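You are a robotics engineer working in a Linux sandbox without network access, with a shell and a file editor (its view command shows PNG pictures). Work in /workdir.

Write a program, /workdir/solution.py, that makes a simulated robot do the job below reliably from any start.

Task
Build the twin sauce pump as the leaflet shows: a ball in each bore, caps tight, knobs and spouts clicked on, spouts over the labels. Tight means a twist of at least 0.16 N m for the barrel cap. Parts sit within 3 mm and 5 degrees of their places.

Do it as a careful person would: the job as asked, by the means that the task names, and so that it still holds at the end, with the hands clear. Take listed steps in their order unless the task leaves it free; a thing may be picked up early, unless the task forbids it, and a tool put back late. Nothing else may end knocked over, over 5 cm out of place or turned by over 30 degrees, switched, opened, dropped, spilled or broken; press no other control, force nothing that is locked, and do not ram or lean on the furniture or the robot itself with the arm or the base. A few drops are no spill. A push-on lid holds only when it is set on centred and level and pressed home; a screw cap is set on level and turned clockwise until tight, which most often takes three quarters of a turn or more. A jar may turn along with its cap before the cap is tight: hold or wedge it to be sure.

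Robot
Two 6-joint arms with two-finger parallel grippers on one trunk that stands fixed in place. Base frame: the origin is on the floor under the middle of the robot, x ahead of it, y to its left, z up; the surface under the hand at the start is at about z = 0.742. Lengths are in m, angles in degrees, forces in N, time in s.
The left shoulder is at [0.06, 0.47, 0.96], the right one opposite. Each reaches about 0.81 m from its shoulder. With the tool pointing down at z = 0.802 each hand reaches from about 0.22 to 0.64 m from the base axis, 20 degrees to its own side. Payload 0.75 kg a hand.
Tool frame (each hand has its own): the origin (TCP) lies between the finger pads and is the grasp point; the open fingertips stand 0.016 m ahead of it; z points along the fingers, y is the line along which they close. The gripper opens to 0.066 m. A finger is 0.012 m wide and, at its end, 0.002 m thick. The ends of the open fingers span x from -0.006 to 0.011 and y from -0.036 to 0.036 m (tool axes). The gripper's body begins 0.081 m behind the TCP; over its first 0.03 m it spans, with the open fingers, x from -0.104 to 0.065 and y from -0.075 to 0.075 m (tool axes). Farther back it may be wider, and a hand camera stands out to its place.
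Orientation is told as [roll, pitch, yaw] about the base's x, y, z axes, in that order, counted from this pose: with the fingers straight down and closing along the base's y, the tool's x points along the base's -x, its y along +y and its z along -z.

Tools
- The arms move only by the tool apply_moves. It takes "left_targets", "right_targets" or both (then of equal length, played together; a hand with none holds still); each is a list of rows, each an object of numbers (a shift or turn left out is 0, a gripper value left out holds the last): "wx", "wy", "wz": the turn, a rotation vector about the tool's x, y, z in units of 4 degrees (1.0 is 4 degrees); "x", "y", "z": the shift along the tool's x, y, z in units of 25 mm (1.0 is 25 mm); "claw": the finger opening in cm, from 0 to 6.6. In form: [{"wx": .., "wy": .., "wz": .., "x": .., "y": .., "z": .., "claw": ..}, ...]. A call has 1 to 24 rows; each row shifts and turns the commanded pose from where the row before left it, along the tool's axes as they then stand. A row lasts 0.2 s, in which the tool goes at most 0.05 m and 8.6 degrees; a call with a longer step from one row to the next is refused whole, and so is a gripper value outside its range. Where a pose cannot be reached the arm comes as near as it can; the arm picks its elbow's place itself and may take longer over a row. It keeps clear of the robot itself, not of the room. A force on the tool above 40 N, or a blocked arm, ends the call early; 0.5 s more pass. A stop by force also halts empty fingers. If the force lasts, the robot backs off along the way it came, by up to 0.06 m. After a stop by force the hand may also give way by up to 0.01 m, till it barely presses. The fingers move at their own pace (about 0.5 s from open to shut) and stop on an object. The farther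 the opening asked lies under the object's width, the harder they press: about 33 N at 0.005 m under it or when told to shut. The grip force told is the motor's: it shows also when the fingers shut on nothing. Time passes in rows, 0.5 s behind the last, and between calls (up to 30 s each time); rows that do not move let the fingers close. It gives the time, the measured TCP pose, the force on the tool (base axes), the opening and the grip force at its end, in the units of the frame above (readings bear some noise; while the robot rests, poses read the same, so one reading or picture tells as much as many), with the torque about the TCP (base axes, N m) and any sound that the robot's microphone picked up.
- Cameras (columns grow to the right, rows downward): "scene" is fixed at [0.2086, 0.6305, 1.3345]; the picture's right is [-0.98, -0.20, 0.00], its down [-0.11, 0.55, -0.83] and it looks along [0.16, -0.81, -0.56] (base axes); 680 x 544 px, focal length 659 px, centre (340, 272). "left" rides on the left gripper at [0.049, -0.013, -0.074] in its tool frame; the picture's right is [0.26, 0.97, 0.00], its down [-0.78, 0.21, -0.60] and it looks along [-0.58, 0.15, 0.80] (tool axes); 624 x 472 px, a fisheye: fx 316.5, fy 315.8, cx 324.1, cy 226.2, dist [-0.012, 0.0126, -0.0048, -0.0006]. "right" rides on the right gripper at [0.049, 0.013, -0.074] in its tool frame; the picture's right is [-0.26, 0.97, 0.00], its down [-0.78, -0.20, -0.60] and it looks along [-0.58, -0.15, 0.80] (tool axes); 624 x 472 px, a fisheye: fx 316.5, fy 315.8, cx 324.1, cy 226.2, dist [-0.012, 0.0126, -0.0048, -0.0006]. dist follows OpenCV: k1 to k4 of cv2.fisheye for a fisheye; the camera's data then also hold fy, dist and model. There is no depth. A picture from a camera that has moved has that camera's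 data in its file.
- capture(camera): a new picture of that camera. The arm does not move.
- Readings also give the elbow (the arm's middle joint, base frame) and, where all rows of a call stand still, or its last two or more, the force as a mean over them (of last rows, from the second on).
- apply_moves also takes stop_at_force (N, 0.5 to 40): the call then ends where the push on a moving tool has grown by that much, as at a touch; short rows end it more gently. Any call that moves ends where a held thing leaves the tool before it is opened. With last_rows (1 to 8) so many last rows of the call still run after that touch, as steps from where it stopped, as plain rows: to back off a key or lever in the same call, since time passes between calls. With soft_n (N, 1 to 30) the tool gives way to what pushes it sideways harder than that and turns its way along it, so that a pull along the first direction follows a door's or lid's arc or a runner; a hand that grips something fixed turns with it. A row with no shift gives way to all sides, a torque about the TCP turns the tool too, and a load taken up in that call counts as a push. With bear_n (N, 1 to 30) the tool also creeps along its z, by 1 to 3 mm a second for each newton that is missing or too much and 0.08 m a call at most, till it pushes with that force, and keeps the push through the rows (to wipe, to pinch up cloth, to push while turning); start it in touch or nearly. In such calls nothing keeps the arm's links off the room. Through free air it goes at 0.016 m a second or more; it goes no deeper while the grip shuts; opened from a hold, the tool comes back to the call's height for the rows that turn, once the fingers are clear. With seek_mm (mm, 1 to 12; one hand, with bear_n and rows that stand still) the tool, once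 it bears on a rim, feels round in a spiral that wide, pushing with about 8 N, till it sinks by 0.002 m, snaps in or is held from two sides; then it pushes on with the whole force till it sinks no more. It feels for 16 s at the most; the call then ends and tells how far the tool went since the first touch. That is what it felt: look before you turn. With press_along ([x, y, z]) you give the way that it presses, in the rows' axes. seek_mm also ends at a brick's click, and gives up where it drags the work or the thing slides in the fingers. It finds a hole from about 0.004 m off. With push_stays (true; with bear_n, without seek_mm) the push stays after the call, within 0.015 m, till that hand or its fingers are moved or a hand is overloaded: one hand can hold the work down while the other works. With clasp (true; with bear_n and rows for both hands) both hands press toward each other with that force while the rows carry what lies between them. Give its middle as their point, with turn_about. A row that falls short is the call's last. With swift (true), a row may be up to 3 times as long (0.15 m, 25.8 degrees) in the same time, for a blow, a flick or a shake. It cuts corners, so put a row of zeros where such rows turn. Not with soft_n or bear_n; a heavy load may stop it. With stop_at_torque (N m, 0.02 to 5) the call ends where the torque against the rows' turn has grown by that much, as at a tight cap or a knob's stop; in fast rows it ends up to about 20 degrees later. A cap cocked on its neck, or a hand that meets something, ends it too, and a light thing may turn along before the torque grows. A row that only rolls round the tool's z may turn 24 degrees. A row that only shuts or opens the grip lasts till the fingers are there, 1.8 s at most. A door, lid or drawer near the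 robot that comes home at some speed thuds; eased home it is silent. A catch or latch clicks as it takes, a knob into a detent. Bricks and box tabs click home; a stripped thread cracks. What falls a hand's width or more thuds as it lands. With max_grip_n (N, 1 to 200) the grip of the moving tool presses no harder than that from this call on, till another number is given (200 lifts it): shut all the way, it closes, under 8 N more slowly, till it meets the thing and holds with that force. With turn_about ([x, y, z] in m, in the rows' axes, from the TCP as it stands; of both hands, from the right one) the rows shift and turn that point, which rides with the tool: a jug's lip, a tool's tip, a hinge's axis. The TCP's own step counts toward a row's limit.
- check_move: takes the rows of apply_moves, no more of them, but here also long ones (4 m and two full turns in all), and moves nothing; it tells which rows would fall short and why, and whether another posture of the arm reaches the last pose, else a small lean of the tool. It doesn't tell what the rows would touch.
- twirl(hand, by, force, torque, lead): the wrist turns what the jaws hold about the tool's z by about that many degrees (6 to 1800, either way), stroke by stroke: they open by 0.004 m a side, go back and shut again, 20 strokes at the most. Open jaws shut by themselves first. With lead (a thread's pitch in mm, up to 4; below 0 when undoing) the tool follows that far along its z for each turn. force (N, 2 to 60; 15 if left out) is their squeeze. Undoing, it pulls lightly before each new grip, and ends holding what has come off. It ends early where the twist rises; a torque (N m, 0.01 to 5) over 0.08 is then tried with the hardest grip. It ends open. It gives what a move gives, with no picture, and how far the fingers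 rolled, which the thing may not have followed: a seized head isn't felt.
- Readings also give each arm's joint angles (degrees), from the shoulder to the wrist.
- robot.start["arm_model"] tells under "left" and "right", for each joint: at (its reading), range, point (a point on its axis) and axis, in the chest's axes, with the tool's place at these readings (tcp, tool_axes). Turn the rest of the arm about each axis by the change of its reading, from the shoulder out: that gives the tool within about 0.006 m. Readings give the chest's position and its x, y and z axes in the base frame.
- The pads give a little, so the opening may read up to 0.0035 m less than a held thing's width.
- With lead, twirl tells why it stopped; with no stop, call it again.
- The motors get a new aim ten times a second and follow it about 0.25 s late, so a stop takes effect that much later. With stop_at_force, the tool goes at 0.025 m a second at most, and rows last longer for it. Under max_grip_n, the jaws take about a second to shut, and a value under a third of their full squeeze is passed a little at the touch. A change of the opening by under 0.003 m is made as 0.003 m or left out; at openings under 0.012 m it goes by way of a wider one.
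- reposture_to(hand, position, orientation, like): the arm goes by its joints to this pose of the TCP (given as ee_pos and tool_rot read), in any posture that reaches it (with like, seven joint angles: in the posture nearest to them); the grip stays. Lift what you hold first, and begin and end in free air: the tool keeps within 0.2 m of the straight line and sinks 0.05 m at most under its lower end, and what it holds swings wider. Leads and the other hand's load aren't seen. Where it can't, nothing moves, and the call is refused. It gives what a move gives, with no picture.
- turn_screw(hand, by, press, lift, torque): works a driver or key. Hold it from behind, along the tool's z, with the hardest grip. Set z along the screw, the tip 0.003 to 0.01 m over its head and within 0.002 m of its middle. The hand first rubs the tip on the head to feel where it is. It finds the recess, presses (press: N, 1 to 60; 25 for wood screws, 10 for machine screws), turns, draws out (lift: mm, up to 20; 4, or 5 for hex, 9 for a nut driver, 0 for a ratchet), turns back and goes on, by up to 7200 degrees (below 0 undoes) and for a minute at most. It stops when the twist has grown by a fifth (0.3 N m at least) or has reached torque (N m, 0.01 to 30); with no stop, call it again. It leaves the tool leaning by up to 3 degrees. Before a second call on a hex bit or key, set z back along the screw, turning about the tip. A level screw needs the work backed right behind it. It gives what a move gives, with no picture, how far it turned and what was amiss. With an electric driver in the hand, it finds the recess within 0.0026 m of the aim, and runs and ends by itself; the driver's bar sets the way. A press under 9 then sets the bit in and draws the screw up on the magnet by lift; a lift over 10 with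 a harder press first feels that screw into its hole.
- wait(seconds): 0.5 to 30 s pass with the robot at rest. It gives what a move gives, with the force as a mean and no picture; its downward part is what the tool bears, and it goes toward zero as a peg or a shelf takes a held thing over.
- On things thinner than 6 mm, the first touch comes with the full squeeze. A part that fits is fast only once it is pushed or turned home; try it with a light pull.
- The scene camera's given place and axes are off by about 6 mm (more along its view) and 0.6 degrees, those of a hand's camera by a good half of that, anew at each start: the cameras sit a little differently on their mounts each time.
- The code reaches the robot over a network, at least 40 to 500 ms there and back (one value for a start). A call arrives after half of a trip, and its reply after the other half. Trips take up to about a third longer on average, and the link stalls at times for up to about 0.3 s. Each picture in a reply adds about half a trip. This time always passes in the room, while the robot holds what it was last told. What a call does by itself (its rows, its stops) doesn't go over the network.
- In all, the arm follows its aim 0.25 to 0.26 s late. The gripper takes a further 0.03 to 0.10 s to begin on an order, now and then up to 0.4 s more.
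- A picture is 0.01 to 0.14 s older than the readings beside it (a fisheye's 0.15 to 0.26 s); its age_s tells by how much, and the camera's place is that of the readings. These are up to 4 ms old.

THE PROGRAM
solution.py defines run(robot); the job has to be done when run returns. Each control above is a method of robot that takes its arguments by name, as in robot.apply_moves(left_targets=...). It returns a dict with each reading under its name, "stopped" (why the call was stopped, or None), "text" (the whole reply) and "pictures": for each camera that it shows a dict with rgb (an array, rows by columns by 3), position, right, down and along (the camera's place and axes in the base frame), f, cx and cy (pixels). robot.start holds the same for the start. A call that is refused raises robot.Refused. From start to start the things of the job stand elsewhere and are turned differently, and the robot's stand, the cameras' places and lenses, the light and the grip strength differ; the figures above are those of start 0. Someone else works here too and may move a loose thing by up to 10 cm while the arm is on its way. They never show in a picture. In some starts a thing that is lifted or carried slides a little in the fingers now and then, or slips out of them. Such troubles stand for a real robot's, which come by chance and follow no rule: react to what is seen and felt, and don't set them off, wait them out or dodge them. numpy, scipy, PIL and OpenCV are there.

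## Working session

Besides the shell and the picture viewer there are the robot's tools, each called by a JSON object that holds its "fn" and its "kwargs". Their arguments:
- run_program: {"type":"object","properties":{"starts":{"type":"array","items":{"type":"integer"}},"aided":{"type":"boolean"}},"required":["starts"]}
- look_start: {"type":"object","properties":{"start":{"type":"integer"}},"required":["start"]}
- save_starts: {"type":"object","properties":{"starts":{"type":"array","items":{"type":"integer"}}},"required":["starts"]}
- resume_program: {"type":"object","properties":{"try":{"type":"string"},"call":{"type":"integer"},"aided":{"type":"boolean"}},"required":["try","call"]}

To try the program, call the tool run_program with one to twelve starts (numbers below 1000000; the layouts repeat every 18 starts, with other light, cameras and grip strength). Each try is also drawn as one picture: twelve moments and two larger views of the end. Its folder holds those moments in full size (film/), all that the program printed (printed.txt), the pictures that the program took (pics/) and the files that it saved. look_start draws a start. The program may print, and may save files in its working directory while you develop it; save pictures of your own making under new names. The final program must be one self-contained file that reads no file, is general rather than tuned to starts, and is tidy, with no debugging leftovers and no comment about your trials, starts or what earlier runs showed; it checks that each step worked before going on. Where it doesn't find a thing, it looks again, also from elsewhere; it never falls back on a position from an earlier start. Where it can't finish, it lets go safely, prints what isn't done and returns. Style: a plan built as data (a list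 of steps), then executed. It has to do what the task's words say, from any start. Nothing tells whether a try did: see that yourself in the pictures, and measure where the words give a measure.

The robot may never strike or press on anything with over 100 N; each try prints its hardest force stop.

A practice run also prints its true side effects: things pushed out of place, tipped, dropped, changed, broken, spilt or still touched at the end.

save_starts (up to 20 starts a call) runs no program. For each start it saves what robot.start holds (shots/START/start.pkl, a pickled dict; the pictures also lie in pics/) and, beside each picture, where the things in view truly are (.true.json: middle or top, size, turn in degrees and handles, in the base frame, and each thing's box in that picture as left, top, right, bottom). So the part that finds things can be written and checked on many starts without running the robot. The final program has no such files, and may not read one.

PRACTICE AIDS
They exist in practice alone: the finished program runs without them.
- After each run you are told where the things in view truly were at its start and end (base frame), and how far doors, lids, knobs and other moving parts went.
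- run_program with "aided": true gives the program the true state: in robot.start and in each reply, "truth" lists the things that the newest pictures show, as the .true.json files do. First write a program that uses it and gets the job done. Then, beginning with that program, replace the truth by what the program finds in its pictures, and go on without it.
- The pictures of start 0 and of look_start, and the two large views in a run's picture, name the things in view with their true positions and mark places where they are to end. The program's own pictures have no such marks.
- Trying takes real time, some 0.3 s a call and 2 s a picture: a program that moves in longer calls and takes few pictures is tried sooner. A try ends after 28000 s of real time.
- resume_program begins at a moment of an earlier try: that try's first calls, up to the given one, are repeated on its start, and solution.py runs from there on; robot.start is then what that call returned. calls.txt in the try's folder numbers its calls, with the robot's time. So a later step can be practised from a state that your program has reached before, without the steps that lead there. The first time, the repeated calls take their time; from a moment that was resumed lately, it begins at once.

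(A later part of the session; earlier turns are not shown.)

```bash
cd /workdir && cat src/i_builder.py
```

```text
# ---------------------------------------------------------------------------------------------
# Building
# ---------------------------------------------------------------------------------------------

HOVER = 26 * MM             # a part waits this far above the place where it first touches
CARRY = 55 * MM             # a part is lifted this high before it is carried off
RETRY_OFFSETS = np.array([(0, 0, 0), (0, 0, 0), (0, 0.8, 0), (0, -0.8, 0), (0.8, 0, 0), (-0.8, 0, 0)]) * MM
# How a part may have slid or hinged in the fingers, along and about the tool's axes.
SLIPS = [np.zeros(6)] + [sign * spread_of(*slip) for sign in (-1, 1) for slip in
                         (((5, 0, 0), 0), ((0, 0, 5), 0), ((0, 0, 12), 0), (0, (0, 8, 0)), (0, (0, 18, 0)))]
SPOUT_TURNS = np.array([0, 7, -7, 14, -14, 21, -21, 30, -30]) * DEG
PINCH_FORCES, TOP_FORCES = (8, 12, 16, 20), (12, 17, 21, 24, 27)
SCREW_FORCE = 11
PITCH = 3 * MM
# Twists on a cap as the wrist reads them (N m), with up to 0.15 of its own friction in them.
FREE_TWIST, FIRM_TWIST, HARD_TWIST = 0.2, 0.31, 0.42


@dataclass(frozen=True)
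class Seat:
    """A part's place on the pump, with the heights of its foot there."""
    kind: Kind
    x: float
    y: float
    entries: tuple      # where it has to find a hole or a rod
    rest: float         # where it comes to rest when it is set on
    home: float         # where it is in the end
    base: "Seat" = None     # the seat of a loose part that it comes to lie on

    def pose(self, height):
        return pose(np.array([self.x, self.y, height]) * MM)


class Builder:
    """Takes the parts, builds them in and checks them."""

    def __init__(self, robot):
        self.station = Station(robot)
        self.arms = self.station.arms
        self.held = self.bound_for = None       # the part in the jaws, and the seat that it is fetched for
        self.seated = {}            # the part on each seat
        self.fastened = set()
        self.doubted = set()        # seats that need another look

    # Handling a part

    def grasp(self, arm, part, tool):
        """Comes down round a part from above and shuts the jaws on it."""
        kind = part.kind
        arm.jaws(gape(kind))
        arm.approach(raised(tool, part.top + 8 * MM - part.place[2]), HOLD, 10 * MM)
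        arm.lower(tool, HOLD, 9 * MM, 7 * MM)
        if arm.height(HOLD) > placed(tool, HOLD)[2] + (2.5 if kind is BALL else 4.5) * MM:
            raise Trouble(f"the fingers do not get down beside the {kind.name}")
        self.shut(arm, part)

    def shut(self, arm, part):
        arm.jaws(0, part.kind.squeeze)
        if not self.holds(arm, part):
            raise Trouble(f"the jaws miss the {part.kind.name}")
        load = inverse(arm.tool) @ part.pose
        arm.load = pose(-placed(load, part.kind.grip * Z)[1] * Y) @ load

    def holds(self, arm, part):
        return -4 * MM < arm.opening - part.kind.width < 2 * MM

    def take(self, arm, part, grip):
        """Looks at a part and takes it; False if it lies so differently that the grip has to be chosen anew."""
        expected = part.pose
        arm.jaws(gape(part.kind, 15 * MM))
        self.station.go(arm, raised(expected @ grip, part.top + OVER - part.place[2]))
        if not self.station.sight(part, arm.look()) and not part.sure:
            self.station.parts.remove(part)
            found = self.station.seek(part.kind, part.middle, part.tumbled)
            found.sure = np.linalg.norm(found.middle - part.middle) < 8 * MM
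            return False
        change = between(expected @ grip, part.pose @ grip)
        if np.linalg.norm(change[:3]) > 6 * MM or np.linalg.norm(change[3:]) > 7 * DEG:
            return False
        part.sure = False
        self.grasp(arm, part, part.pose @ grip)
        self.held = part
        arm.rise(arm.load[:3, 3], CARRY + part.pose[2, 3])
        return True

    def measure(self, arm, part, base=None):
        """Finds in a picture how the held part sits in the fingers, where the pump is and whether a base is on it."""
        kind, station, view = part.kind, self.station, arm.look()
        if not self.holds(arm, part):
            raise Trouble(f"the {kind.name} has slipped")
        if kind is not BALL:
            frame, hold = arm.tool @ arm.load, arm.tool @ pose(HOLD)

            def fitted(guess, spread, reaches):
                return fit_shape(kind.shape, guess, [view], spread_about(guess, hold, spread), reaches, station.others(part))

            guesses = [hold @ nudge(slip) @ inverse(hold) @ frame for slip in SLIPS]
            guesses += [frame @ spun(by * Z) for by in SPOUT_TURNS[1:] if kind is SPOUT]
            guesses += [frame @ pose(by * MM * Z) for by in (20, 30, 40) if kind is PLUNGER]
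            kept = fitted(frame, spread_of((1.2, 0.3, 0.8), (0.5, 1.5, 1.5)), (5, 4, 3, 2, 2))
            slid = max((fitted(guess, spread_of((2.5, 0.4, 2.5), (0.7, 5, 4)), (10, 8, 6, 4, 3, 2, 2)) for guess in guesses),
                       key=lambda fit: fit.match)
            fit = slid if slid.match > kept.match + (0.25 if kind.shape.ragged else 0.1) else kept
            if fit.match < 0.4:
                raise Trouble(f"the {kind.name} sits askew in the fingers")
            arm.load = inverse(arm.tool) @ fit.pose
        lay, part.pose = part.pose, arm.tool @ arm.load
        station.track_pump(view)
        if base and self.sits(base, base.home, view) is False:
            self.doubted.add(base)
        part.pose = lay

    def hover(self, arm, part, goal, base=None):
        """Carries the held part to a pose and measures it there."""
        self.station.go(arm, goal @ inverse(arm.load), part)
        self.measure(arm, part, base)

    def release(self, arm, part, top):
        """Opens the jaws and lifts them clear of what reaches up to the top."""
        arm.jaws(gape(part.kind, 5 * MM))
        self.held = arm.load = None
        arm.rise(HOLD, top + OVER - 8 * MM)

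    def put_down(self, arm, part, goal):
        """Puts the held part on the table. One that is still tilted is rolled onto its foot."""
        kind, tilt = part.kind, angle(goal[:3, 2], Z)
        goal = kind.grounded(levelled(goal, kind.grip * Z) if tilt < 15 * DEG else goal)
        self.hover(arm, part, raised(goal, 35 * MM))
        tool, foot = goal @ inverse(arm.load), arm.load[:3, 3]
        arm.approach(raised(tool, 8 * MM), foot)
        arm.lower(raised(tool, -1 * MM), foot, 5 * MM, 4 * MM, steered=False)
        part.pose = arm.tool @ arm.load
        if 15 * DEG < tilt < TIPPING_TILT + 12 * DEG:
            self.roll_up(arm, part)
        part.pose, part.tumbled = kind.grounded(part.pose), part.tumbled or tilt > 15 * DEG
        self.release(arm, part, part.top)

    def roll_up(self, arm, part):
        """Loosens the grip till the part hinges in it, and leads it over its rim onto its foot."""
        up = part.pose[:3, 2]
        hinge = unit(np.cross(up, Z))
        rim = part.pose[:3, 3] + part.kind.width / 2 * np.cross(up, hinge)
        arm.jaws(0, 4)
        start = arm.tool_at(arm.wish)
        reach = placed(arm.tool, HOLD) - rim
        turns = np.linspace(0, part.tilt - 8 * DEG, 10)[1:]
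        arm.follow([arm.joints_for(pose(turn(hinge * by) @ reach - reach - MM * Z) @ start) for by in turns], rest=1)
        part.pose = pose(rim) @ spun(hinge * part.tilt) @ pose(-rim) @ part.pose

    def set_aside(self, arm, part):
        """Lifts the held part clear and puts it back on the table where it was, or else upright on a free spot."""
        kind, room, foot = part.kind, self.station.room(part), arm.load[:3, 3]
        arm.rise(foot, max(arm.height(foot), room.summit(placed(arm.tool, foot), kind.width / 2) + HOVER))
        goals = [spot.frame @ spun(heading * Z) for spot in self.station.spots(room, kind, 0) for heading in HEADINGS]
        goals += [part.pose] if abs((kind.grounded(part.pose) - part.pose)[2, 3]) < 6 * MM else []
        costs = [effort(arm, room, kind, goal @ inverse(arm.load), 35 * MM) + 5 * np.linalg.norm((goal - part.pose)[:3, 3])
                 for goal in goals]
        if min(costs) == np.inf:
            raise Trouble(f"there is no place to put the {kind.name}")
        self.put_down(arm, part, goals[np.argmin(costs)])

    def let_go(self, arm):
        """Sets down whatever is in the jaws right where it is, opens them and lifts them clear."""
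        if self.held and arm.opening > 3 * MM:
            with suppress(Trouble):
                arm.lower(raised(arm.tool_at(arm.wish), 8 * MM - arm.height(HOLD)), HOLD, 8 * MM, 3 * MM, 6 * MM, steered=False)
        self.held = arm.load = None
        arm.jaws(min(max(arm.opening + 12 * MM, 30 * MM), WIDEST))
        place = placed(arm.tool, HOLD)
        arm.rise(HOLD, max(place[2], self.station.room().summit(place, 30 * MM) + OVER))

    def recover(self):
        """After trouble, gets the hand empty and clear, and finds the pump and a lost part again."""
        station, arm, seat = self.station, self.station.working, self.bound_for
        if arm is None:
            return
        if arm.force:
            arm.bear(HOLD, 0)
        if self.held and self.holds(arm, self.held):
            with suppress(Trouble):
                self.set_aside(arm, self.held)
        place, lost = placed(arm.tool, HOLD), self.held
        if lost:
            station.parts.remove(lost)
        self.let_go(arm)
        station.review_pump()
        if lost and seat and np.hypot(*(place - placed(station.pump @ seat.pose(0), 0 * Z))[:2]) < 25 * MM:
            station.parts.append(lost)
            self.seat(lost, seat, seat.pose(seat.rest))
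            if self.confirm(seat, seat.home if lost.kind is BALL else seat.rest):
                return
            station.parts.remove(self.seated.pop(seat))
        if lost:
            station.seek(lost.kind, place, tumbled=True)

    # Getting a part to the pump

    def loose(self, seat):
        """The loose parts that fit a seat, those on its own side first."""
        parts = [part for part in self.station.parts if part.kind is seat.kind and not part.built]
        return sorted(parts, key=lambda part: -part.place[1] * seat.y)

    def site(self, room, seat):
        part = Part(seat.kind, self.station.pump @ seat.pose(seat.rest))
        return Site.of(room, part, (seat.entries[0] - seat.rest) * MM + HOVER)

    def next_move(self, part, seat):
        """The move that brings a part to its seat or nearer to that, and whether it is the last one."""
        room, kind = self.station.room(part), part.kind
        start, end = Site.finest(room, part, self.arms), self.site(room, seat)
        if part.lying:
            spots = self.station.spots(room, kind, np.hypot(kind.grip, kind.width / 2))
            move, onward = righting(self.arms, start, spots, onward_to(self.arms, end)), onward_to_righting(self.arms)
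        else:
            spots = self.station.spots(room, kind, kind.grip)
            move, onward = direct(self.arms, start, end), onward_to(self.arms, end)
        best = cheapest([move, relay(self.arms, start, spots, onward)]) if move.cost > RELAY_COST + 1.5 else move
        return best, best is move and not part.lying

    def carry_out(self, part, move):
        """Takes the part as the move says; gives the pose that it is to go to, or None."""
        grip = inverse(part.pose) @ move.taking
        if not self.take(move.arm, part, grip):
            return None
        goal = move.setting @ inverse(grip)
        if part.kind is BALL:
            upright = levelled(goal, BALL.grip * Z)
            move.arm.load, goal = move.arm.load @ inverse(goal) @ upright, upright
        return goal

    def fetch(self, seat):
        """Takes a part so that it can go to the seat, by way of the table where that is needed."""
        part = None
        for _ in range(10):
            if not self.loose(seat):
                self.station.seek(seat.kind, self.station.pump[:3, 3], tumbled=True)
            for part in sorted(self.loose(seat), key=lambda other: other is not part):
                move, last = self.next_move(part, seat)
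                if move.cost < np.inf:
                    break
            else:
                raise Trouble(f"no hand gets at the {seat.kind.name}")
            goal = self.carry_out(part, move)
            if goal is not None and last:
                return move.arm, part, inverse(self.station.pump) @ goal
            if goal is not None:
                self.put_down(move.arm, part, goal)
        raise Trouble(f"the {seat.kind.name} does not come to hand")

    def slide_on(self, arm, part, seat, on_pump):
        """Lowers the held part from above its seat; tells whether it has gone on."""
        foot, arm.snapped = arm.load[:3, 3], False

        def tool(height):
            return raised(self.station.pump @ on_pump, (max(height, seat.rest) - seat.rest) * MM) @ inverse(arm.load)

        arm.approach(tool(seat.entries[0] + 3), foot, 5 * MM)
        if all(arm.lower(tool(entry + 3), foot, 12 * MM, 6 * MM) and arm.lower(tool(entry - 4), foot, 3.5 * MM, 4 * MM)
               for entry in seat.entries):
            arm.lower(tool(seat.rest), foot, 12 * MM, 5 * MM, steered=False)
        if part.kind is BALL or arm.height(foot) > (seat.rest + 4) * MM:
            return self.holds(arm, part) and arm.height(foot) < (seat.rest + 4) * MM
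        self.measure(arm, part)
        frame = arm.tool @ arm.load
        return frame[2, 3] < (seat.rest + 4.5) * MM and angle(frame[:3, 2], Z) < 8 * DEG

    def insert(self, seat):
        """Fetches a part and lowers it onto its seat; the hand still holds it there."""
        station, base = self.station, seat.base
        if base and (base in self.doubted or base not in self.seated):
            self.set_on(base)
            base = None
        self.bound_for = seat
        arm, part, on_pump = self.fetch(seat)
        for offset in RETRY_OFFSETS:
            self.hover(arm, part, raised(station.pump @ on_pump, (seat.entries[0] - seat.rest) * MM + HOVER), base)
            if base in self.doubted:
                raise Trouble(f"the {base.kind.name} is not seen on its rod")
            if effort(arm, station.room(part), part.kind, station.pump @ on_pump @ inverse(arm.load), 0) == np.inf:
                break
            if self.slide_on(arm, part, seat, pose(offset) @ on_pump):
                self.seat(part, seat, on_pump)
                return arm, part
            arm.rise(arm.load[:3, 3], seat.entries[0] * MM + HOVER)
        raise Trouble(f"the {seat.kind.name} does not go on")

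    def seat(self, part, seat, on_pump):
        part.pose, part.built, part.tumbled = self.station.pump @ on_pump, True, False
        self.seated[seat], self.held, self.bound_for = part, None, None

    def column(self, seat):
        """The height of all that stands on a seat's place."""
        return max(seat.entries[0] * MM, self.seated[seat].top)

    # Fastening

    def press(self, arm, seat, point, forces):
        """Presses harder and harder till the part snaps in."""
        for force in forces:
            if not arm.snapped:
                arm.bear(point, force)
        arm.bear(point, 0)
        if arm.snapped:
            self.fastened.add(seat)
            self.seated[seat].pose[2, 3] = seat.home * MM

    def press_on_top(self, seat):
        """Presses a part home with the fingertips, one on each side of its middle."""
        part = self.seated[seat]
        top, opening = (21 * MM, 20 * MM) if part.kind is SPOUT else (part.kind.height, 12 * MM)
        site = Site(self.station.room(part), part.kind, part.pose @ pose((top + 3.5 * MM) * Z), 40 * MM)
        headings = (0, len(HEADINGS) // 2) if part.kind is SPOUT else range(len(HEADINGS))
        move = cheapest(Move(strain(lean) + site.efforts(arm, lean)[k], arm, site.tool(k, lean))
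                        for lean in LEANS[:7] for arm in self.arms for k in headings)
        if move.cost == np.inf:
            raise Trouble(f"no hand gets on top of the {part.kind.name}")
        arm = move.arm
        self.station.go(arm, raised(move.taking, 40 * MM))
        arm.jaws(opening)
        arm.snapped = False
        arm.approach(raised(move.taking, 6 * MM), PAD, 10 * MM)
        arm.lower(raised(move.taking, -3 * MM), PAD, 4 * MM, 4 * MM, steered=False)
        self.press(arm, seat, PAD, TOP_FORCES)
        arm.rise(HOLD, self.column(seat) + OVER)

    def aim_spout(self, seat):
        """Turns a spout that is on its outlet till it points over its label."""
        station, part = self.station, self.seated[seat]
        move = direct(self.arms, Site.of(station.room(part), part), self.site(station.room(part), seat))
        if move.cost == np.inf:
            raise Trouble("no hand can turn the spout")
        arm = move.arm
        arm.jaws(gape(SPOUT))
        station.go(arm, raised(move.taking, part.top + OVER - part.place[2]))
        self.grasp(arm, part, move.taking)
        self.square(arm, part)
        self.release(arm, part, self.column(seat))

    def square(self, arm, part):
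        """Turns the held spout on its outlet till it is square with the pump."""
        for _ in range(4):
            skew = yaw(inverse(self.station.pump) @ arm.tool @ arm.load)
            if abs(skew) < 1.5 * DEG:
                return
            arm.swivel(arm.load[:3, 3], -skew)
            self.measure(arm, part)

    def stroke(self, arm, axis, span):
        """Turns the held cap clockwise under a push; gives how far it turned and whether it came tight."""
        arm.bear(HOLD, SCREW_FORCE)
        centre, turned, twists = arm.tool, 0, [FREE_TWIST]
        while turned < span - DEG:
            step = min(span - turned, (15 if twists[-1] < FREE_TWIST else 5) * DEG)
            if np.hypot(*(placed(arm.tool, axis) - placed(centre, axis))[:2]) > 2 * MM:
                arm.steer(swivelled(centre, axis, -turned), axis)
            arm.swivel(axis, -step, max(0, placed(arm.tool_at(arm.wish), axis)[2] - arm.height(axis)))
            turned += step
            twists.append(arm.torque)
            if twists[-1] > HARD_TWIST or min(twists[-3:]) > FIRM_TWIST:
                arm.swivel(axis, twists[-1] / STIFFNESS[5])
                return turned, True
        return turned, False

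    def tighten(self, seat):
        """Screws a cap down stroke by stroke, till it is tight."""
        station, part = self.station, self.seated[seat]
        over = self.column(seat) + 15 * MM - part.place[2]
        site = Site.of(station.room(part), part, over)
        arm, lean, indices = longest_stroke(self.arms, site)
        if arm is None:
            raise Trouble(f"no hand can turn the {part.kind.name}")
        axis = HOLD if lean else HOLD * Z       # an upright hand turns by its last joint alone
        first = pose(axes=site.tool(indices[0], lean)[:3, :3]) @ pose(-axis)
        arm.jaws(gape(part.kind, 8 * MM))
        station.go(arm, raised(pose(part.place) @ first, over))
        total = 0
        while total < 1200 * DEG:
            view = arm.look()
            station.track_pump(view)
            station.track_by(part, view)
            self.grasp(arm, part, pose(part.place) @ first)
            turned, tight = self.stroke(arm, axis, (len(indices) - 1) * HEADINGS[1])
            total += turned
            part.pose[2, 3] = max(seat.home * MM, part.pose[2, 3] - turned / (2 * np.pi) * PITCH)
            arm.bear(HOLD, 0)
            arm.jaws(gape(part.kind, 8 * MM))
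            arm.load = None
            if tight:
                arm.rise(HOLD, self.column(seat) + 20 * MM)
                self.fastened.add(seat)
                return
            lifted = raised(pose(part.place) @ first, 18 * MM)
            backs = np.linspace(-turned, 0, int(turned / HEADINGS[1]) + 2)
            arm.follow([arm.joints_for(swivelled(lifted, axis, by)) for by in backs], rest=3)
        raise Trouble(f"the {part.kind.name} does not get tight")

    # Checking

    def inspect(self, seat, height):
        """Pictures of a seat: first from where the hand is, then from other sides."""
        station, place = self.station, placed(self.station.pump @ seat.pose(height), seat.kind.shape.middle)
        if seat.kind is BALL:
            yield from filter(None, (station.peer_down(place, distance) for distance in (0.2, 0.23)))
            return
        if station.working:
            yield station.working.look()
        yield from filter(None, (station.peer(place, 0.2, lean * DEG) for lean in (10, 30)))

    def sits(self, seat, height, view):
        """Whether the picture shows the part on its seat at this height; None if the seat is hidden."""
        part, guess = self.seated[seat], self.station.pump @ seat.pose(height)
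        if part.kind is BALL:
            return ball_in_bore(view, guess, seat.entries[0] * MM - 2.5 * MM, seat.x == BARREL_X)
        others = self.station.others(part)
        fit = max((fit_shape(part.kind.shape, guess @ spun(by * Z), [view], spread_of((1, 1, 2), (1, 1, 4)), (8, 6, 4, 3, 2, 2), others)
                   for by in (SPOUT_TURNS if part.kind is SPOUT else [0])), key=lambda fit: fit.match)
        if fit.count < 30:
            return None
        if fit.match < 0.45 or fit.pose[2, 3] > guess[2, 3] + (3 if seat in self.fastened else 5) * MM:
            return False
        if part.kind is SPOUT and np.linalg.inv(fit.firmness)[5, 5] > (0.85 * DEG) ** 2:
            return None
        part.pose = guess @ spun(yaw(inverse(guess) @ fit.pose) * Z) if part.kind is SPOUT else guess
        return True

    def confirm(self, seat, height):
        """Looks, from several sides if need be, whether the part is on its seat at this height."""
        believed = seat in self.fastened
        for view in self.inspect(seat, height):
            self.station.track_pump(view)
            verdict = self.sits(seat, height, view)
            if verdict:
                return True
            believed &= verdict is None
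        return believed

    def check(self, seat, height):
        """Makes sure of a seat. A part that isn't seen there counts as loose again; a fastened one the second time."""
        station, part = self.station, self.seated[seat]
        doubted = seat in self.doubted
        self.doubted.discard(seat)
        if self.confirm(seat, height):
            return
        if part.kind is BALL:
            try:
                station.seek(BALL, part.middle, tumbled=False)
            except Trouble:
                return          # it is nowhere else, so it is in the bore
            station.parts.remove(self.seated.pop(seat))
        elif seat in self.fastened and not doubted:
            self.doubted.add(seat)
        else:
            self.fastened.discard(seat)
            self.seated.pop(seat).built = False
        raise Trouble(f"the {part.kind.name} is not seen in its place")

    # The steps

    def get_ready(self, seats):
        self.station.survey([seat.kind for seat in seats if seat.kind is not PLUNGER])

    def make_room(self, seats):
        """Brings forward the parts that the pump will hem in once it has grown."""
        station = self.station
        planned = [Part(seat.kind, station.pump @ seat.pose(seat.home)) for seat in seats]
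        for part in [part for part in station.parts if not part.built and part.kind is not PLUNGER]:
            last = max(k for k, seat in enumerate(seats) if seat.kind is part.kind)
            for _ in range(3):
                if part not in station.parts:
                    break
                start = Site.finest(station.room(part), part, self.arms)
                later = station.room(part, *[other for other in station.parts if other.kind is PLUNGER], planned=planned[:last])
                if Site.of(later, part).easiest(self.arms).cost <= start.easiest(self.arms).cost + RELAY_COST:
                    break
                spots = station.spots(station.room(part, planned=planned[:last]), part.kind, part.kind.grip)
                move = relay(self.arms, start, spots, onward_to(self.arms, self.site(later, seats[last])))
                goal = self.carry_out(part, move) if move.cost < np.inf else None
                if goal is not None:
                    self.put_down(move.arm, part, goal)

    def set_on(self, seat):
        if seat not in self.seated:
            arm, part = self.insert(seat)
            self.release(arm, part, self.column(seat))
        self.check(seat, seat.home)

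    def click_on(self, seat):
        if seat not in self.seated:
            arm, part = self.insert(seat)
            if part.kind is SPOUT:
                self.square(arm, part)
            self.press(arm, seat, arm.load[:3, 3], PINCH_FORCES)
            self.release(arm, part, self.column(seat))
        if seat not in self.fastened:
            self.check(seat, seat.rest)
            self.press_on_top(seat)
        self.check(seat, seat.home)
        if seat not in self.fastened:
            raise Trouble(f"the {seat.kind.name} does not click")

    def fit_spout(self, seat, tolerances=(2, 3, 4)):
        self.click_on(seat)
        for tolerance in tolerances:
            if abs(yaw(inverse(self.station.pump) @ self.seated[seat].pose)) < tolerance * DEG:
                return
            self.aim_spout(seat)
            self.check(seat, seat.home)
        raise Trouble("the spout does not turn over its label")

    def review_spout(self, seat):
        self.fit_spout(seat, (4, 4, 4))

    def screw_on(self, seat):
        if seat not in self.seated:
            arm, part = self.insert(seat)
            self.release(arm, part, self.column(seat))
            self.check(seat, seat.rest)
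        if seat not in self.fastened:
            self.tighten(seat)
        if not self.confirm(seat, seat.home):
            self.fastened.remove(seat)
            self.check(seat, seat.rest)
            raise Trouble(f"the {seat.kind.name} is not screwed down")

    def finish(self, _):
        if self.station.working:
            self.station.park(self.station.working)
```

```bash
cd /workdir && cat src/j_plan.py src/e_arm.py
```

```text
# ---------------------------------------------------------------------------------------------
# The plan, in the leaflet's order
# ---------------------------------------------------------------------------------------------

SIDES = {"red": SIDE_Y, "yellow": -SIDE_Y}      # ketchup and mustard
ROD_TOP = 152.0
BALL_SEATS = [Seat(BALL, x, y, (rim + 2,), rim + 2, 12) for y in SIDES.values()
              for x, rim in ((BARREL_X, BARREL_TOP), (OUTLET_X, OUTLET_TOP))]
SPOUT_SEATS = [Seat(SPOUT, OUTLET_X, y, (OUTLET_TOP,), 40, 38) for y in SIDES.values()]
PLUNGER_SEATS = [Seat(PLUNGER, BARREL_X, y, (BARREL_TOP,), 30, 30) for y in SIDES.values()]
CAP_SEATS = [Seat(CAPS[colour], BARREL_X, y, (ROD_TOP, BARREL_TOP + 2), 80, 74) for colour, y in SIDES.items()]
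SPRING_SEATS = [Seat(SPRING, BARREL_X, y, (ROD_TOP,), 91, 91) for y in SIDES.values()]
COLLAR_SEATS = [Seat(COLLARS[colour], BARREL_X, y, (ROD_TOP,), 127, 127, spring)
                for (colour, y), spring in zip(SIDES.items(), SPRING_SEATS)]
KNOB_SEATS = [Seat(KNOB, BARREL_X, collar.y, (ROD_TOP,), 144, 143, collar) for collar in COLLAR_SEATS]
TALL_SEATS = PLUNGER_SEATS + CAP_SEATS + SPRING_SEATS + COLLAR_SEATS + KNOB_SEATS
SEATS = BALL_SEATS + SPOUT_SEATS + TALL_SEATS


def steps_for(verb, action, seats):
    return [(f"{verb} the {seat.kind.name} at x = {seat.x:.0f}, y = {seat.y:.0f} mm", action, seat) for seat in seats]


PLAN = [
    ("find the pump and the parts", Builder.get_ready, SEATS),
    *steps_for("put in", Builder.set_on, BALL_SEATS),
    *steps_for("click on", Builder.fit_spout, SPOUT_SEATS),
    ("bring forward the parts behind the pump", Builder.make_room, TALL_SEATS),
    *steps_for("put in", Builder.set_on, PLUNGER_SEATS),
    *steps_for("screw on", Builder.screw_on, CAP_SEATS),
    *steps_for("put on", Builder.set_on, SPRING_SEATS + COLLAR_SEATS),
    *steps_for("click on", Builder.click_on, KNOB_SEATS),
    *steps_for("look again at", Builder.review_spout, SPOUT_SEATS),
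    ("take the hands away", Builder.finish, SEATS),
]
ATTEMPTS = 6


def carry_through(builder, step):
    """Does a step, anew after trouble; tells whether it worked."""
    text, action, subject = step
    for _ in range(ATTEMPTS):
        try:
            action(builder, subject)
            return True
        except Exception as trouble:
            print(f"Trouble with '{text}': {trouble}")
        try:
            builder.recover()
        except Exception as trouble:
            print(f"Trouble in backing off: {trouble}")
    return False


def run(robot):
    builder = Builder(robot)
    for number, step in enumerate(PLAN):
        if not carry_through(builder, step):
            carry_through(builder, PLAN[-1])
            print("Not done:", "; ".join(text for text, _, _ in PLAN[number:-1]))
            return
    print("The pump is built.")

# ---------------------------------------------------------------------------------------------
# The arms
# ---------------------------------------------------------------------------------------------

# Joints: waist, shoulder, elbow, forearm roll, wrist pitch, wrist roll.
DEAD_BAND = np.array([0.12, 0.72, 0.3, 0.06, 0.08, 0.08]) * DEG     # how far a moving joint trails
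STIFFNESS = np.array([43, 265, 227, 10.4, 37, 10.4])                 # N m per radian
LOWEST_JOINTS = np.array([-150, -60, 22, -110, 15, -165]) * DEG
HIGHEST_JOINTS = np.array([150, 77.5, 155, 110, 120, 165]) * DEG
LONGEST_REACH = 0.59                                                 # from the shoulder to the wrist
# How far the joint zeros, the arm's stand, the camera's mount and the fingers are likely off.
ERROR_SPREAD = np.r_[np.array([15, 0.3, 0.4, 4, 3, 5]) * DEG, spread_of((500, 500, 10), (0.5, 0.5, 0.01)),
                     spread_of(4, 0.4), np.array([1, 1, 0.5]) * MM]
NO_ERRORS = np.r_[np.zeros(8), -TABLE_HEIGHT, np.zeros(12)]


class Arm:
    """One arm. 'Read' poses are those of the motors; all others are true poses in the station frame."""

    def __init__(self, robot, name):
        self.robot, self.name, self.side = robot, name, 1 if name == "left" else -1
        start = robot.start
        model = start["arm_model"][name]
        shoulder, elbow, wrist = (np.array(model["point"][k]) for k in (1, 3, 5))
        self.shoulder = shoulder + start["chest position"]
        self.lengths = [np.linalg.norm(a - b) for a, b in ((shoulder, elbow), (elbow, wrist), (wrist, model["tcp"]))]
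        self.errors = NO_ERRORS.copy()
        self.sightings, self.fingers = [], None
        self.note(start)
        self.aim = self.read            # the pose that the motors were last told
        self.wish = self.joints         # the joint angles that were meant by it
        self.bias, self.lead = np.zeros((2, 6))         # added to them against sag and friction
        self.force, self.bearing = 0, HOLD              # how hard a point of the hand presses down
        self.load = None                # the pose of the held part in the tool frame
        self.snapped = False
        self.first_picture = picture = start["pictures"][name]
        axes = Rotation.from_matrix(np.stack([picture[k] for k in ("right", "down", "along")], 1)).as_matrix()
        self.nominal_mount = inverse(self.read) @ pose(picture["position"], axes)

    # Kinematics

    def links(self, joints):
        """The frames of the six joints and of the tool, by the motors."""
        frames, frame = [], pose(self.shoulder)
        for value, axis, length in zip(joints, (Z, Y, Y, Z, Y, Z), (0, *self.lengths[:2], 0, 0, self.lengths[2])):
            frame = frame @ spun(value * axis)
            frames.append(frame)
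            frame = frame @ pose(length * Z)
        return frames + [frame]

    def solve(self, frame):
        """The joint angles of a read pose."""
        upper, fore, hand = self.lengths
        wrist = frame[:3, 3] - hand * frame[:3, 2] - self.shoulder
        waist = np.arctan2(wrist[1], wrist[0])
        elbow = np.arccos(np.clip((wrist @ wrist - upper ** 2 - fore ** 2) / (2 * upper * fore), -1, 1))
        shoulder = angle(Z, wrist) - np.arctan2(fore * np.sin(elbow), upper + fore * np.cos(elbow))
        rest = (turn(waist * Z) @ turn((shoulder + elbow) * Y)).T @ frame[:3, :3]
        return np.array([waist, shoulder, elbow, np.arctan2(rest[1, 2], rest[0, 2]),
                         np.arccos(np.clip(rest[2, 2], -1, 1)), np.arctan2(rest[2, 1], -rest[2, 0])])

    def tool_at(self, joints, errors=None):
        errors = self.errors if errors is None else errors
        return nudge(errors[6:12]) @ self.links(joints + errors[:6])[-1] @ pose(errors[18:])

    def mount(self, errors=None):
        return nudge((self.errors if errors is None else errors)[12:18]) @ self.nominal_mount

    def joints_for(self, tool):
        return wrapped(self.solve(inverse(nudge(self.errors[6:12])) @ tool @ pose(-self.errors[18:])) - self.errors[:6])

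    def slack(self, tool):
        """How far the joints stay from their limits at this pose; below 0 it is out of reach."""
        joints = self.joints_for(tool)
        return min((joints - LOWEST_JOINTS).min(), (HIGHEST_JOINTS - joints).min())

    def jacobian(self, joints, point):
        """How a point of the hand shifts and turns with each joint."""
        frames = nudge(self.errors[6:12]) @ self.links(joints + self.errors[:6])
        axes = np.array([frame[:3, k] for frame, k in zip(frames, (2, 1, 1, 2, 1, 2))])
        arms = placed(self.tool_at(joints), point) - frames[:6, :3, 3]
        return np.vstack([np.cross(axes, arms).T, axes.T])

    @property
    def tool(self):
        return self.tool_at(self.joints)

    @property
    def base(self):
        return placed(nudge(self.errors[6:12]), self.shoulder)

    def heading(self, place):
        """The direction from the shoulder to a place."""
        return np.arctan2(place[1] - self.base[1], place[0] - self.base[0])

    def calibrate(self):
        """Fits the arm's errors to its sightings of the pump and of its own fingers."""
        def whiten(fit, floor):
            return np.linalg.cholesky(np.linalg.inv(np.linalg.inv(fit.firmness) + np.diag(floor ** 2))).T

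        weights = [whiten(fit, spread_of(0.25, 0.05)) for _, _, fit in self.sightings]
        finger_weight = whiten(self.fingers, spread_of(0.15, 0.1))

        def misfit(errors):
            rows = [(errors - NO_ERRORS) / ERROR_SPREAD, finger_weight @ between(self.fingers.pose, nudge(-errors[12:18]))]
            for (joints, camera, fit), weight in zip(self.sightings, weights):
                seen = camera @ inverse(self.tool_at(joints, errors) @ self.mount(errors))
                rows.append(weight @ between(fit.pose, seen))
            return np.concatenate(rows)

        result = least_squares(misfit, self.errors, x_scale=ERROR_SPREAD / 10, loss="soft_l1")
        self.errors = result.x
        return np.linalg.norm(result.fun[len(NO_ERRORS) + 6:].reshape(-1, 6), axis=1)

    # Talking to the robot

    def note(self, reply):
        axes = Rotation.from_euler("xyz", reply[self.name + "_tool_rot"], degrees=True).as_matrix()
        self.read = pose(reply[self.name + "_ee_pos"], axes @ np.diag([-1, 1, -1]))
        self.joints = self.solve(self.read)
        self.opening = reply[self.name + "_grip_width"]
        self.torque = reply[self.name + "_wrist_torque"][2]     # against a clockwise turn

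    def send(self, path, opening=None, rest=2, **options):
        """Commands a path of joint angles."""
        rows, frame = [], self.aim
        for joints in path:
            goal = self.links(joints)[-1]
            step = between(frame, goal)
            count = int(max(np.linalg.norm(step[:3]) / 0.045, np.linalg.norm(step[3:]) / (8.2 * DEG))) + 1
            for left in range(count, 0, -1):
                step = between(frame, goal) / left
                rows.append(dict(zip(("x", "y", "z", "wx", "wy", "wz"), np.r_[step[:3] / 0.025, step[3:] / (4 * DEG)].tolist())))
                frame = frame @ nudge(step)
        rows += [{"x": 0.0} for _ in range(rest)]
        if opening is not None:
            rows[0]["claw"] = float(np.clip(opening, 0, WIDEST) * 100)
        for first in range(0, len(rows), 24):
            reply = self.robot.apply_moves(**{self.name + "_targets": rows[first:first + 24]}, **options)
            self.note(reply)
            self.snapped |= "snap" in str(reply.get("heard"))
            if reply["stopped"] or "out of reach" in reply["text"]:
                self.aim, self.wish = self.read, self.joints
                self.bias, self.lead, self.force = np.zeros(6), np.zeros(6), 0
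                if len(path) or reply["stopped"]:
                    raise Trouble(f"the {self.name} arm was stopped: {reply['stopped'] or 'out of reach'}")
                return
        self.aim = frame

    def look(self):
        picture = self.robot.capture(camera=self.name)["pictures"][self.name]
        return View(picture, self.tool, self.mount(), self.opening, self.joints)

    # Moving

    def push(self):
        """How far the soft joints are told beyond the wish, so that they press."""
        return self.jacobian(self.wish, self.bearing)[2] * -self.force / STIFFNESS

    def follow(self, path, **options):
        """Goes through these joint angles, leading each joint by its dead band."""
        commands = []
        for joints in path:
            self.lead = np.clip(self.lead + 6 * (joints - self.wish), -DEAD_BAND, DEAD_BAND)
            self.wish = joints
            commands.append(joints + self.bias + self.lead + self.push())
        self.send(commands, **options)

    def travel(self, path, **options):
        """A move through free air: what the joints fall short by is made up for in the next one."""
        self.follow(path, **options)
        self.bias = self.bias + 0.7 * (self.wish - self.joints)

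    def swing(self, start, end):
        """Joint angles, one set a row, that lead from one set to another with the wrist on a straight line."""
        wrists = [self.links(joints)[4][:3, 3] for joints in (start, end)]
        count = int(max(np.linalg.norm(wrists[1] - wrists[0]) / 0.03, np.abs(end - start).max() / (6 * DEG))) + 1
        path = []
        for share in np.linspace(0, 1, count + 1)[1:]:
            wrist = wrists[0] + share * (wrists[1] - wrists[0])
            path.append(np.r_[self.solve(pose(wrist + self.lengths[2] * Z))[:3], (start + share * (end - start))[3:]])
        return path

    def lifted(self, joints, level):
        """The joint angles with the wrist raised to a level, and drawn in as far as that needs."""
        tool = self.tool_at(joints)
        wrist = tool[:3, 3] - self.lengths[2] * tool[:3, 2] - self.base
        height = max(wrist[2], level - self.base[2])
        scale = min(1, np.sqrt(max(LONGEST_REACH ** 2 - height ** 2, 0.01)) / np.hypot(*wrist[:2]))
        shifted = pose(np.r_[wrist[:2] * scale, height] - wrist) @ tool
        return np.clip(self.joints_for(shifted), LOWEST_JOINTS, HIGHEST_JOINTS)

    def facing(self, target, distance, heading, lean, roll=0.0):
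        """The tool pose from which the camera sees a target just beyond the fingertips."""
        eye = self.mount()[:3, 3]
        sight = unit(np.array([0, 0, 0.1]) - eye)
        tool = pointing(target, heading, lean, roll)
        return tool @ pose(-eye - distance * sight)

    def line(self, goal, pace):
        """Joint angles, one set a row, that lead straight to a pose."""
        start = self.tool_at(self.wish)
        step = between(start, goal)
        count = int(max(np.linalg.norm(step[:3]) / pace, np.linalg.norm(step[3:]) / (5 * DEG))) + 1
        return [self.joints_for(start @ nudge(step * k / count)) for k in range(1, count + 1)]

    def glide(self, goal, pace=8 * MM):
        self.follow(self.line(goal, pace), rest=1)

    def height(self, point):
        return placed(self.tool, point)[2]

    def rise(self, point, level):
        """Lifts a point of the hand straight up to a level, or as far as the arm reaches."""
        for _ in range(2):
            start, missing = self.tool_at(self.wish), level - self.height(point)
            lifts = [lift for lift in np.arange(missing, 4 * MM, -5 * MM) if self.slack(raised(start, lift)) > -5 * DEG]
            if lifts:
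                self.glide(raised(start, lifts[0]))

    def steer(self, goal, point):
        """Has the wrist, which has little friction, take out what a point of the hand is off sideways."""
        weights, tool = np.r_[1, 1, 0, [0.02] * 3], self.tool
        miss = np.r_[placed(goal, point) - placed(tool, point), Rotation.from_matrix(goal[:3, :3] @ tool[:3, :3].T).as_rotvec()]
        slopes = self.jacobian(self.joints, point)[:, 3:] * weights[:, None]
        self.bias[3:] += 0.7 * np.linalg.lstsq(slopes, miss * weights, rcond=None)[0]

    def lower(self, goal, point, pace, patience, play=0.0, steered=True):
        """Goes down over a pose till a point of the hand truly is at its height there.

        Tells whether it got there. It gives up where the hand falls behind by more than its patience;
        till the hand first moves, the play of the joints is allowed for too.
        """
        level = placed(goal, point)[2]
        above, owed, sinking = placed(self.tool_at(self.wish), point)[2] - level, -play, not play
        while self.height(point) > level + 0.8 * MM:
            before = self.height(point)
            step = min(pace, before - level + 0.3 * MM + abs(owed) / 3, (before - level) / 2 + 2 * MM)
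            if steered and sinking:
                self.steer(goal, point)
            above -= step
            self.glide(raised(goal, above))
            behind = step - 2 * (before - self.height(point))
            sinking = behind < 0
            owed = max(0, owed + behind) if sinking else owed + behind
            if owed > patience:
                self.glide(raised(goal, above + owed))
                return False
        return True

    def approach(self, goal, point, pace=15 * MM):
        """Comes down to a pose through free air."""
        self.glide(raised(goal, placed(self.tool_at(self.wish), point)[2] - placed(goal, point)[2]))
        if not self.lower(goal, point, pace, 6 * MM, play=12 * MM):
            raise Trouble(f"something is in the {self.name} hand's way")

    def bear(self, point, force):
        """From now on, presses a point of the hand down on what it rests on with this force (N)."""
        meant = self.tool_at(self.wish)
        self.wish = self.joints_for(raised(meant, self.height(point) - placed(meant, point)[2]))
        self.force, self.bearing = force, point
        self.lead = DEAD_BAND * np.tanh(2 * self.push() / DEAD_BAND)
        start, end = self.solve(self.aim), self.wish + self.bias + self.lead + self.push()
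        self.send([start + share * (end - start) for share in (1 / 3, 2 / 3, 1)])

    def swivel(self, point, by, sink=0.0):
        """Turns the hand about the vertical through one of its points."""
        start = raised(self.tool_at(self.wish), -sink)
        self.glide(swivelled(start, point, by))

    def jaws(self, opening, force=200):
        self.send([], opening=opening, rest=4, max_grip_n=force)
```

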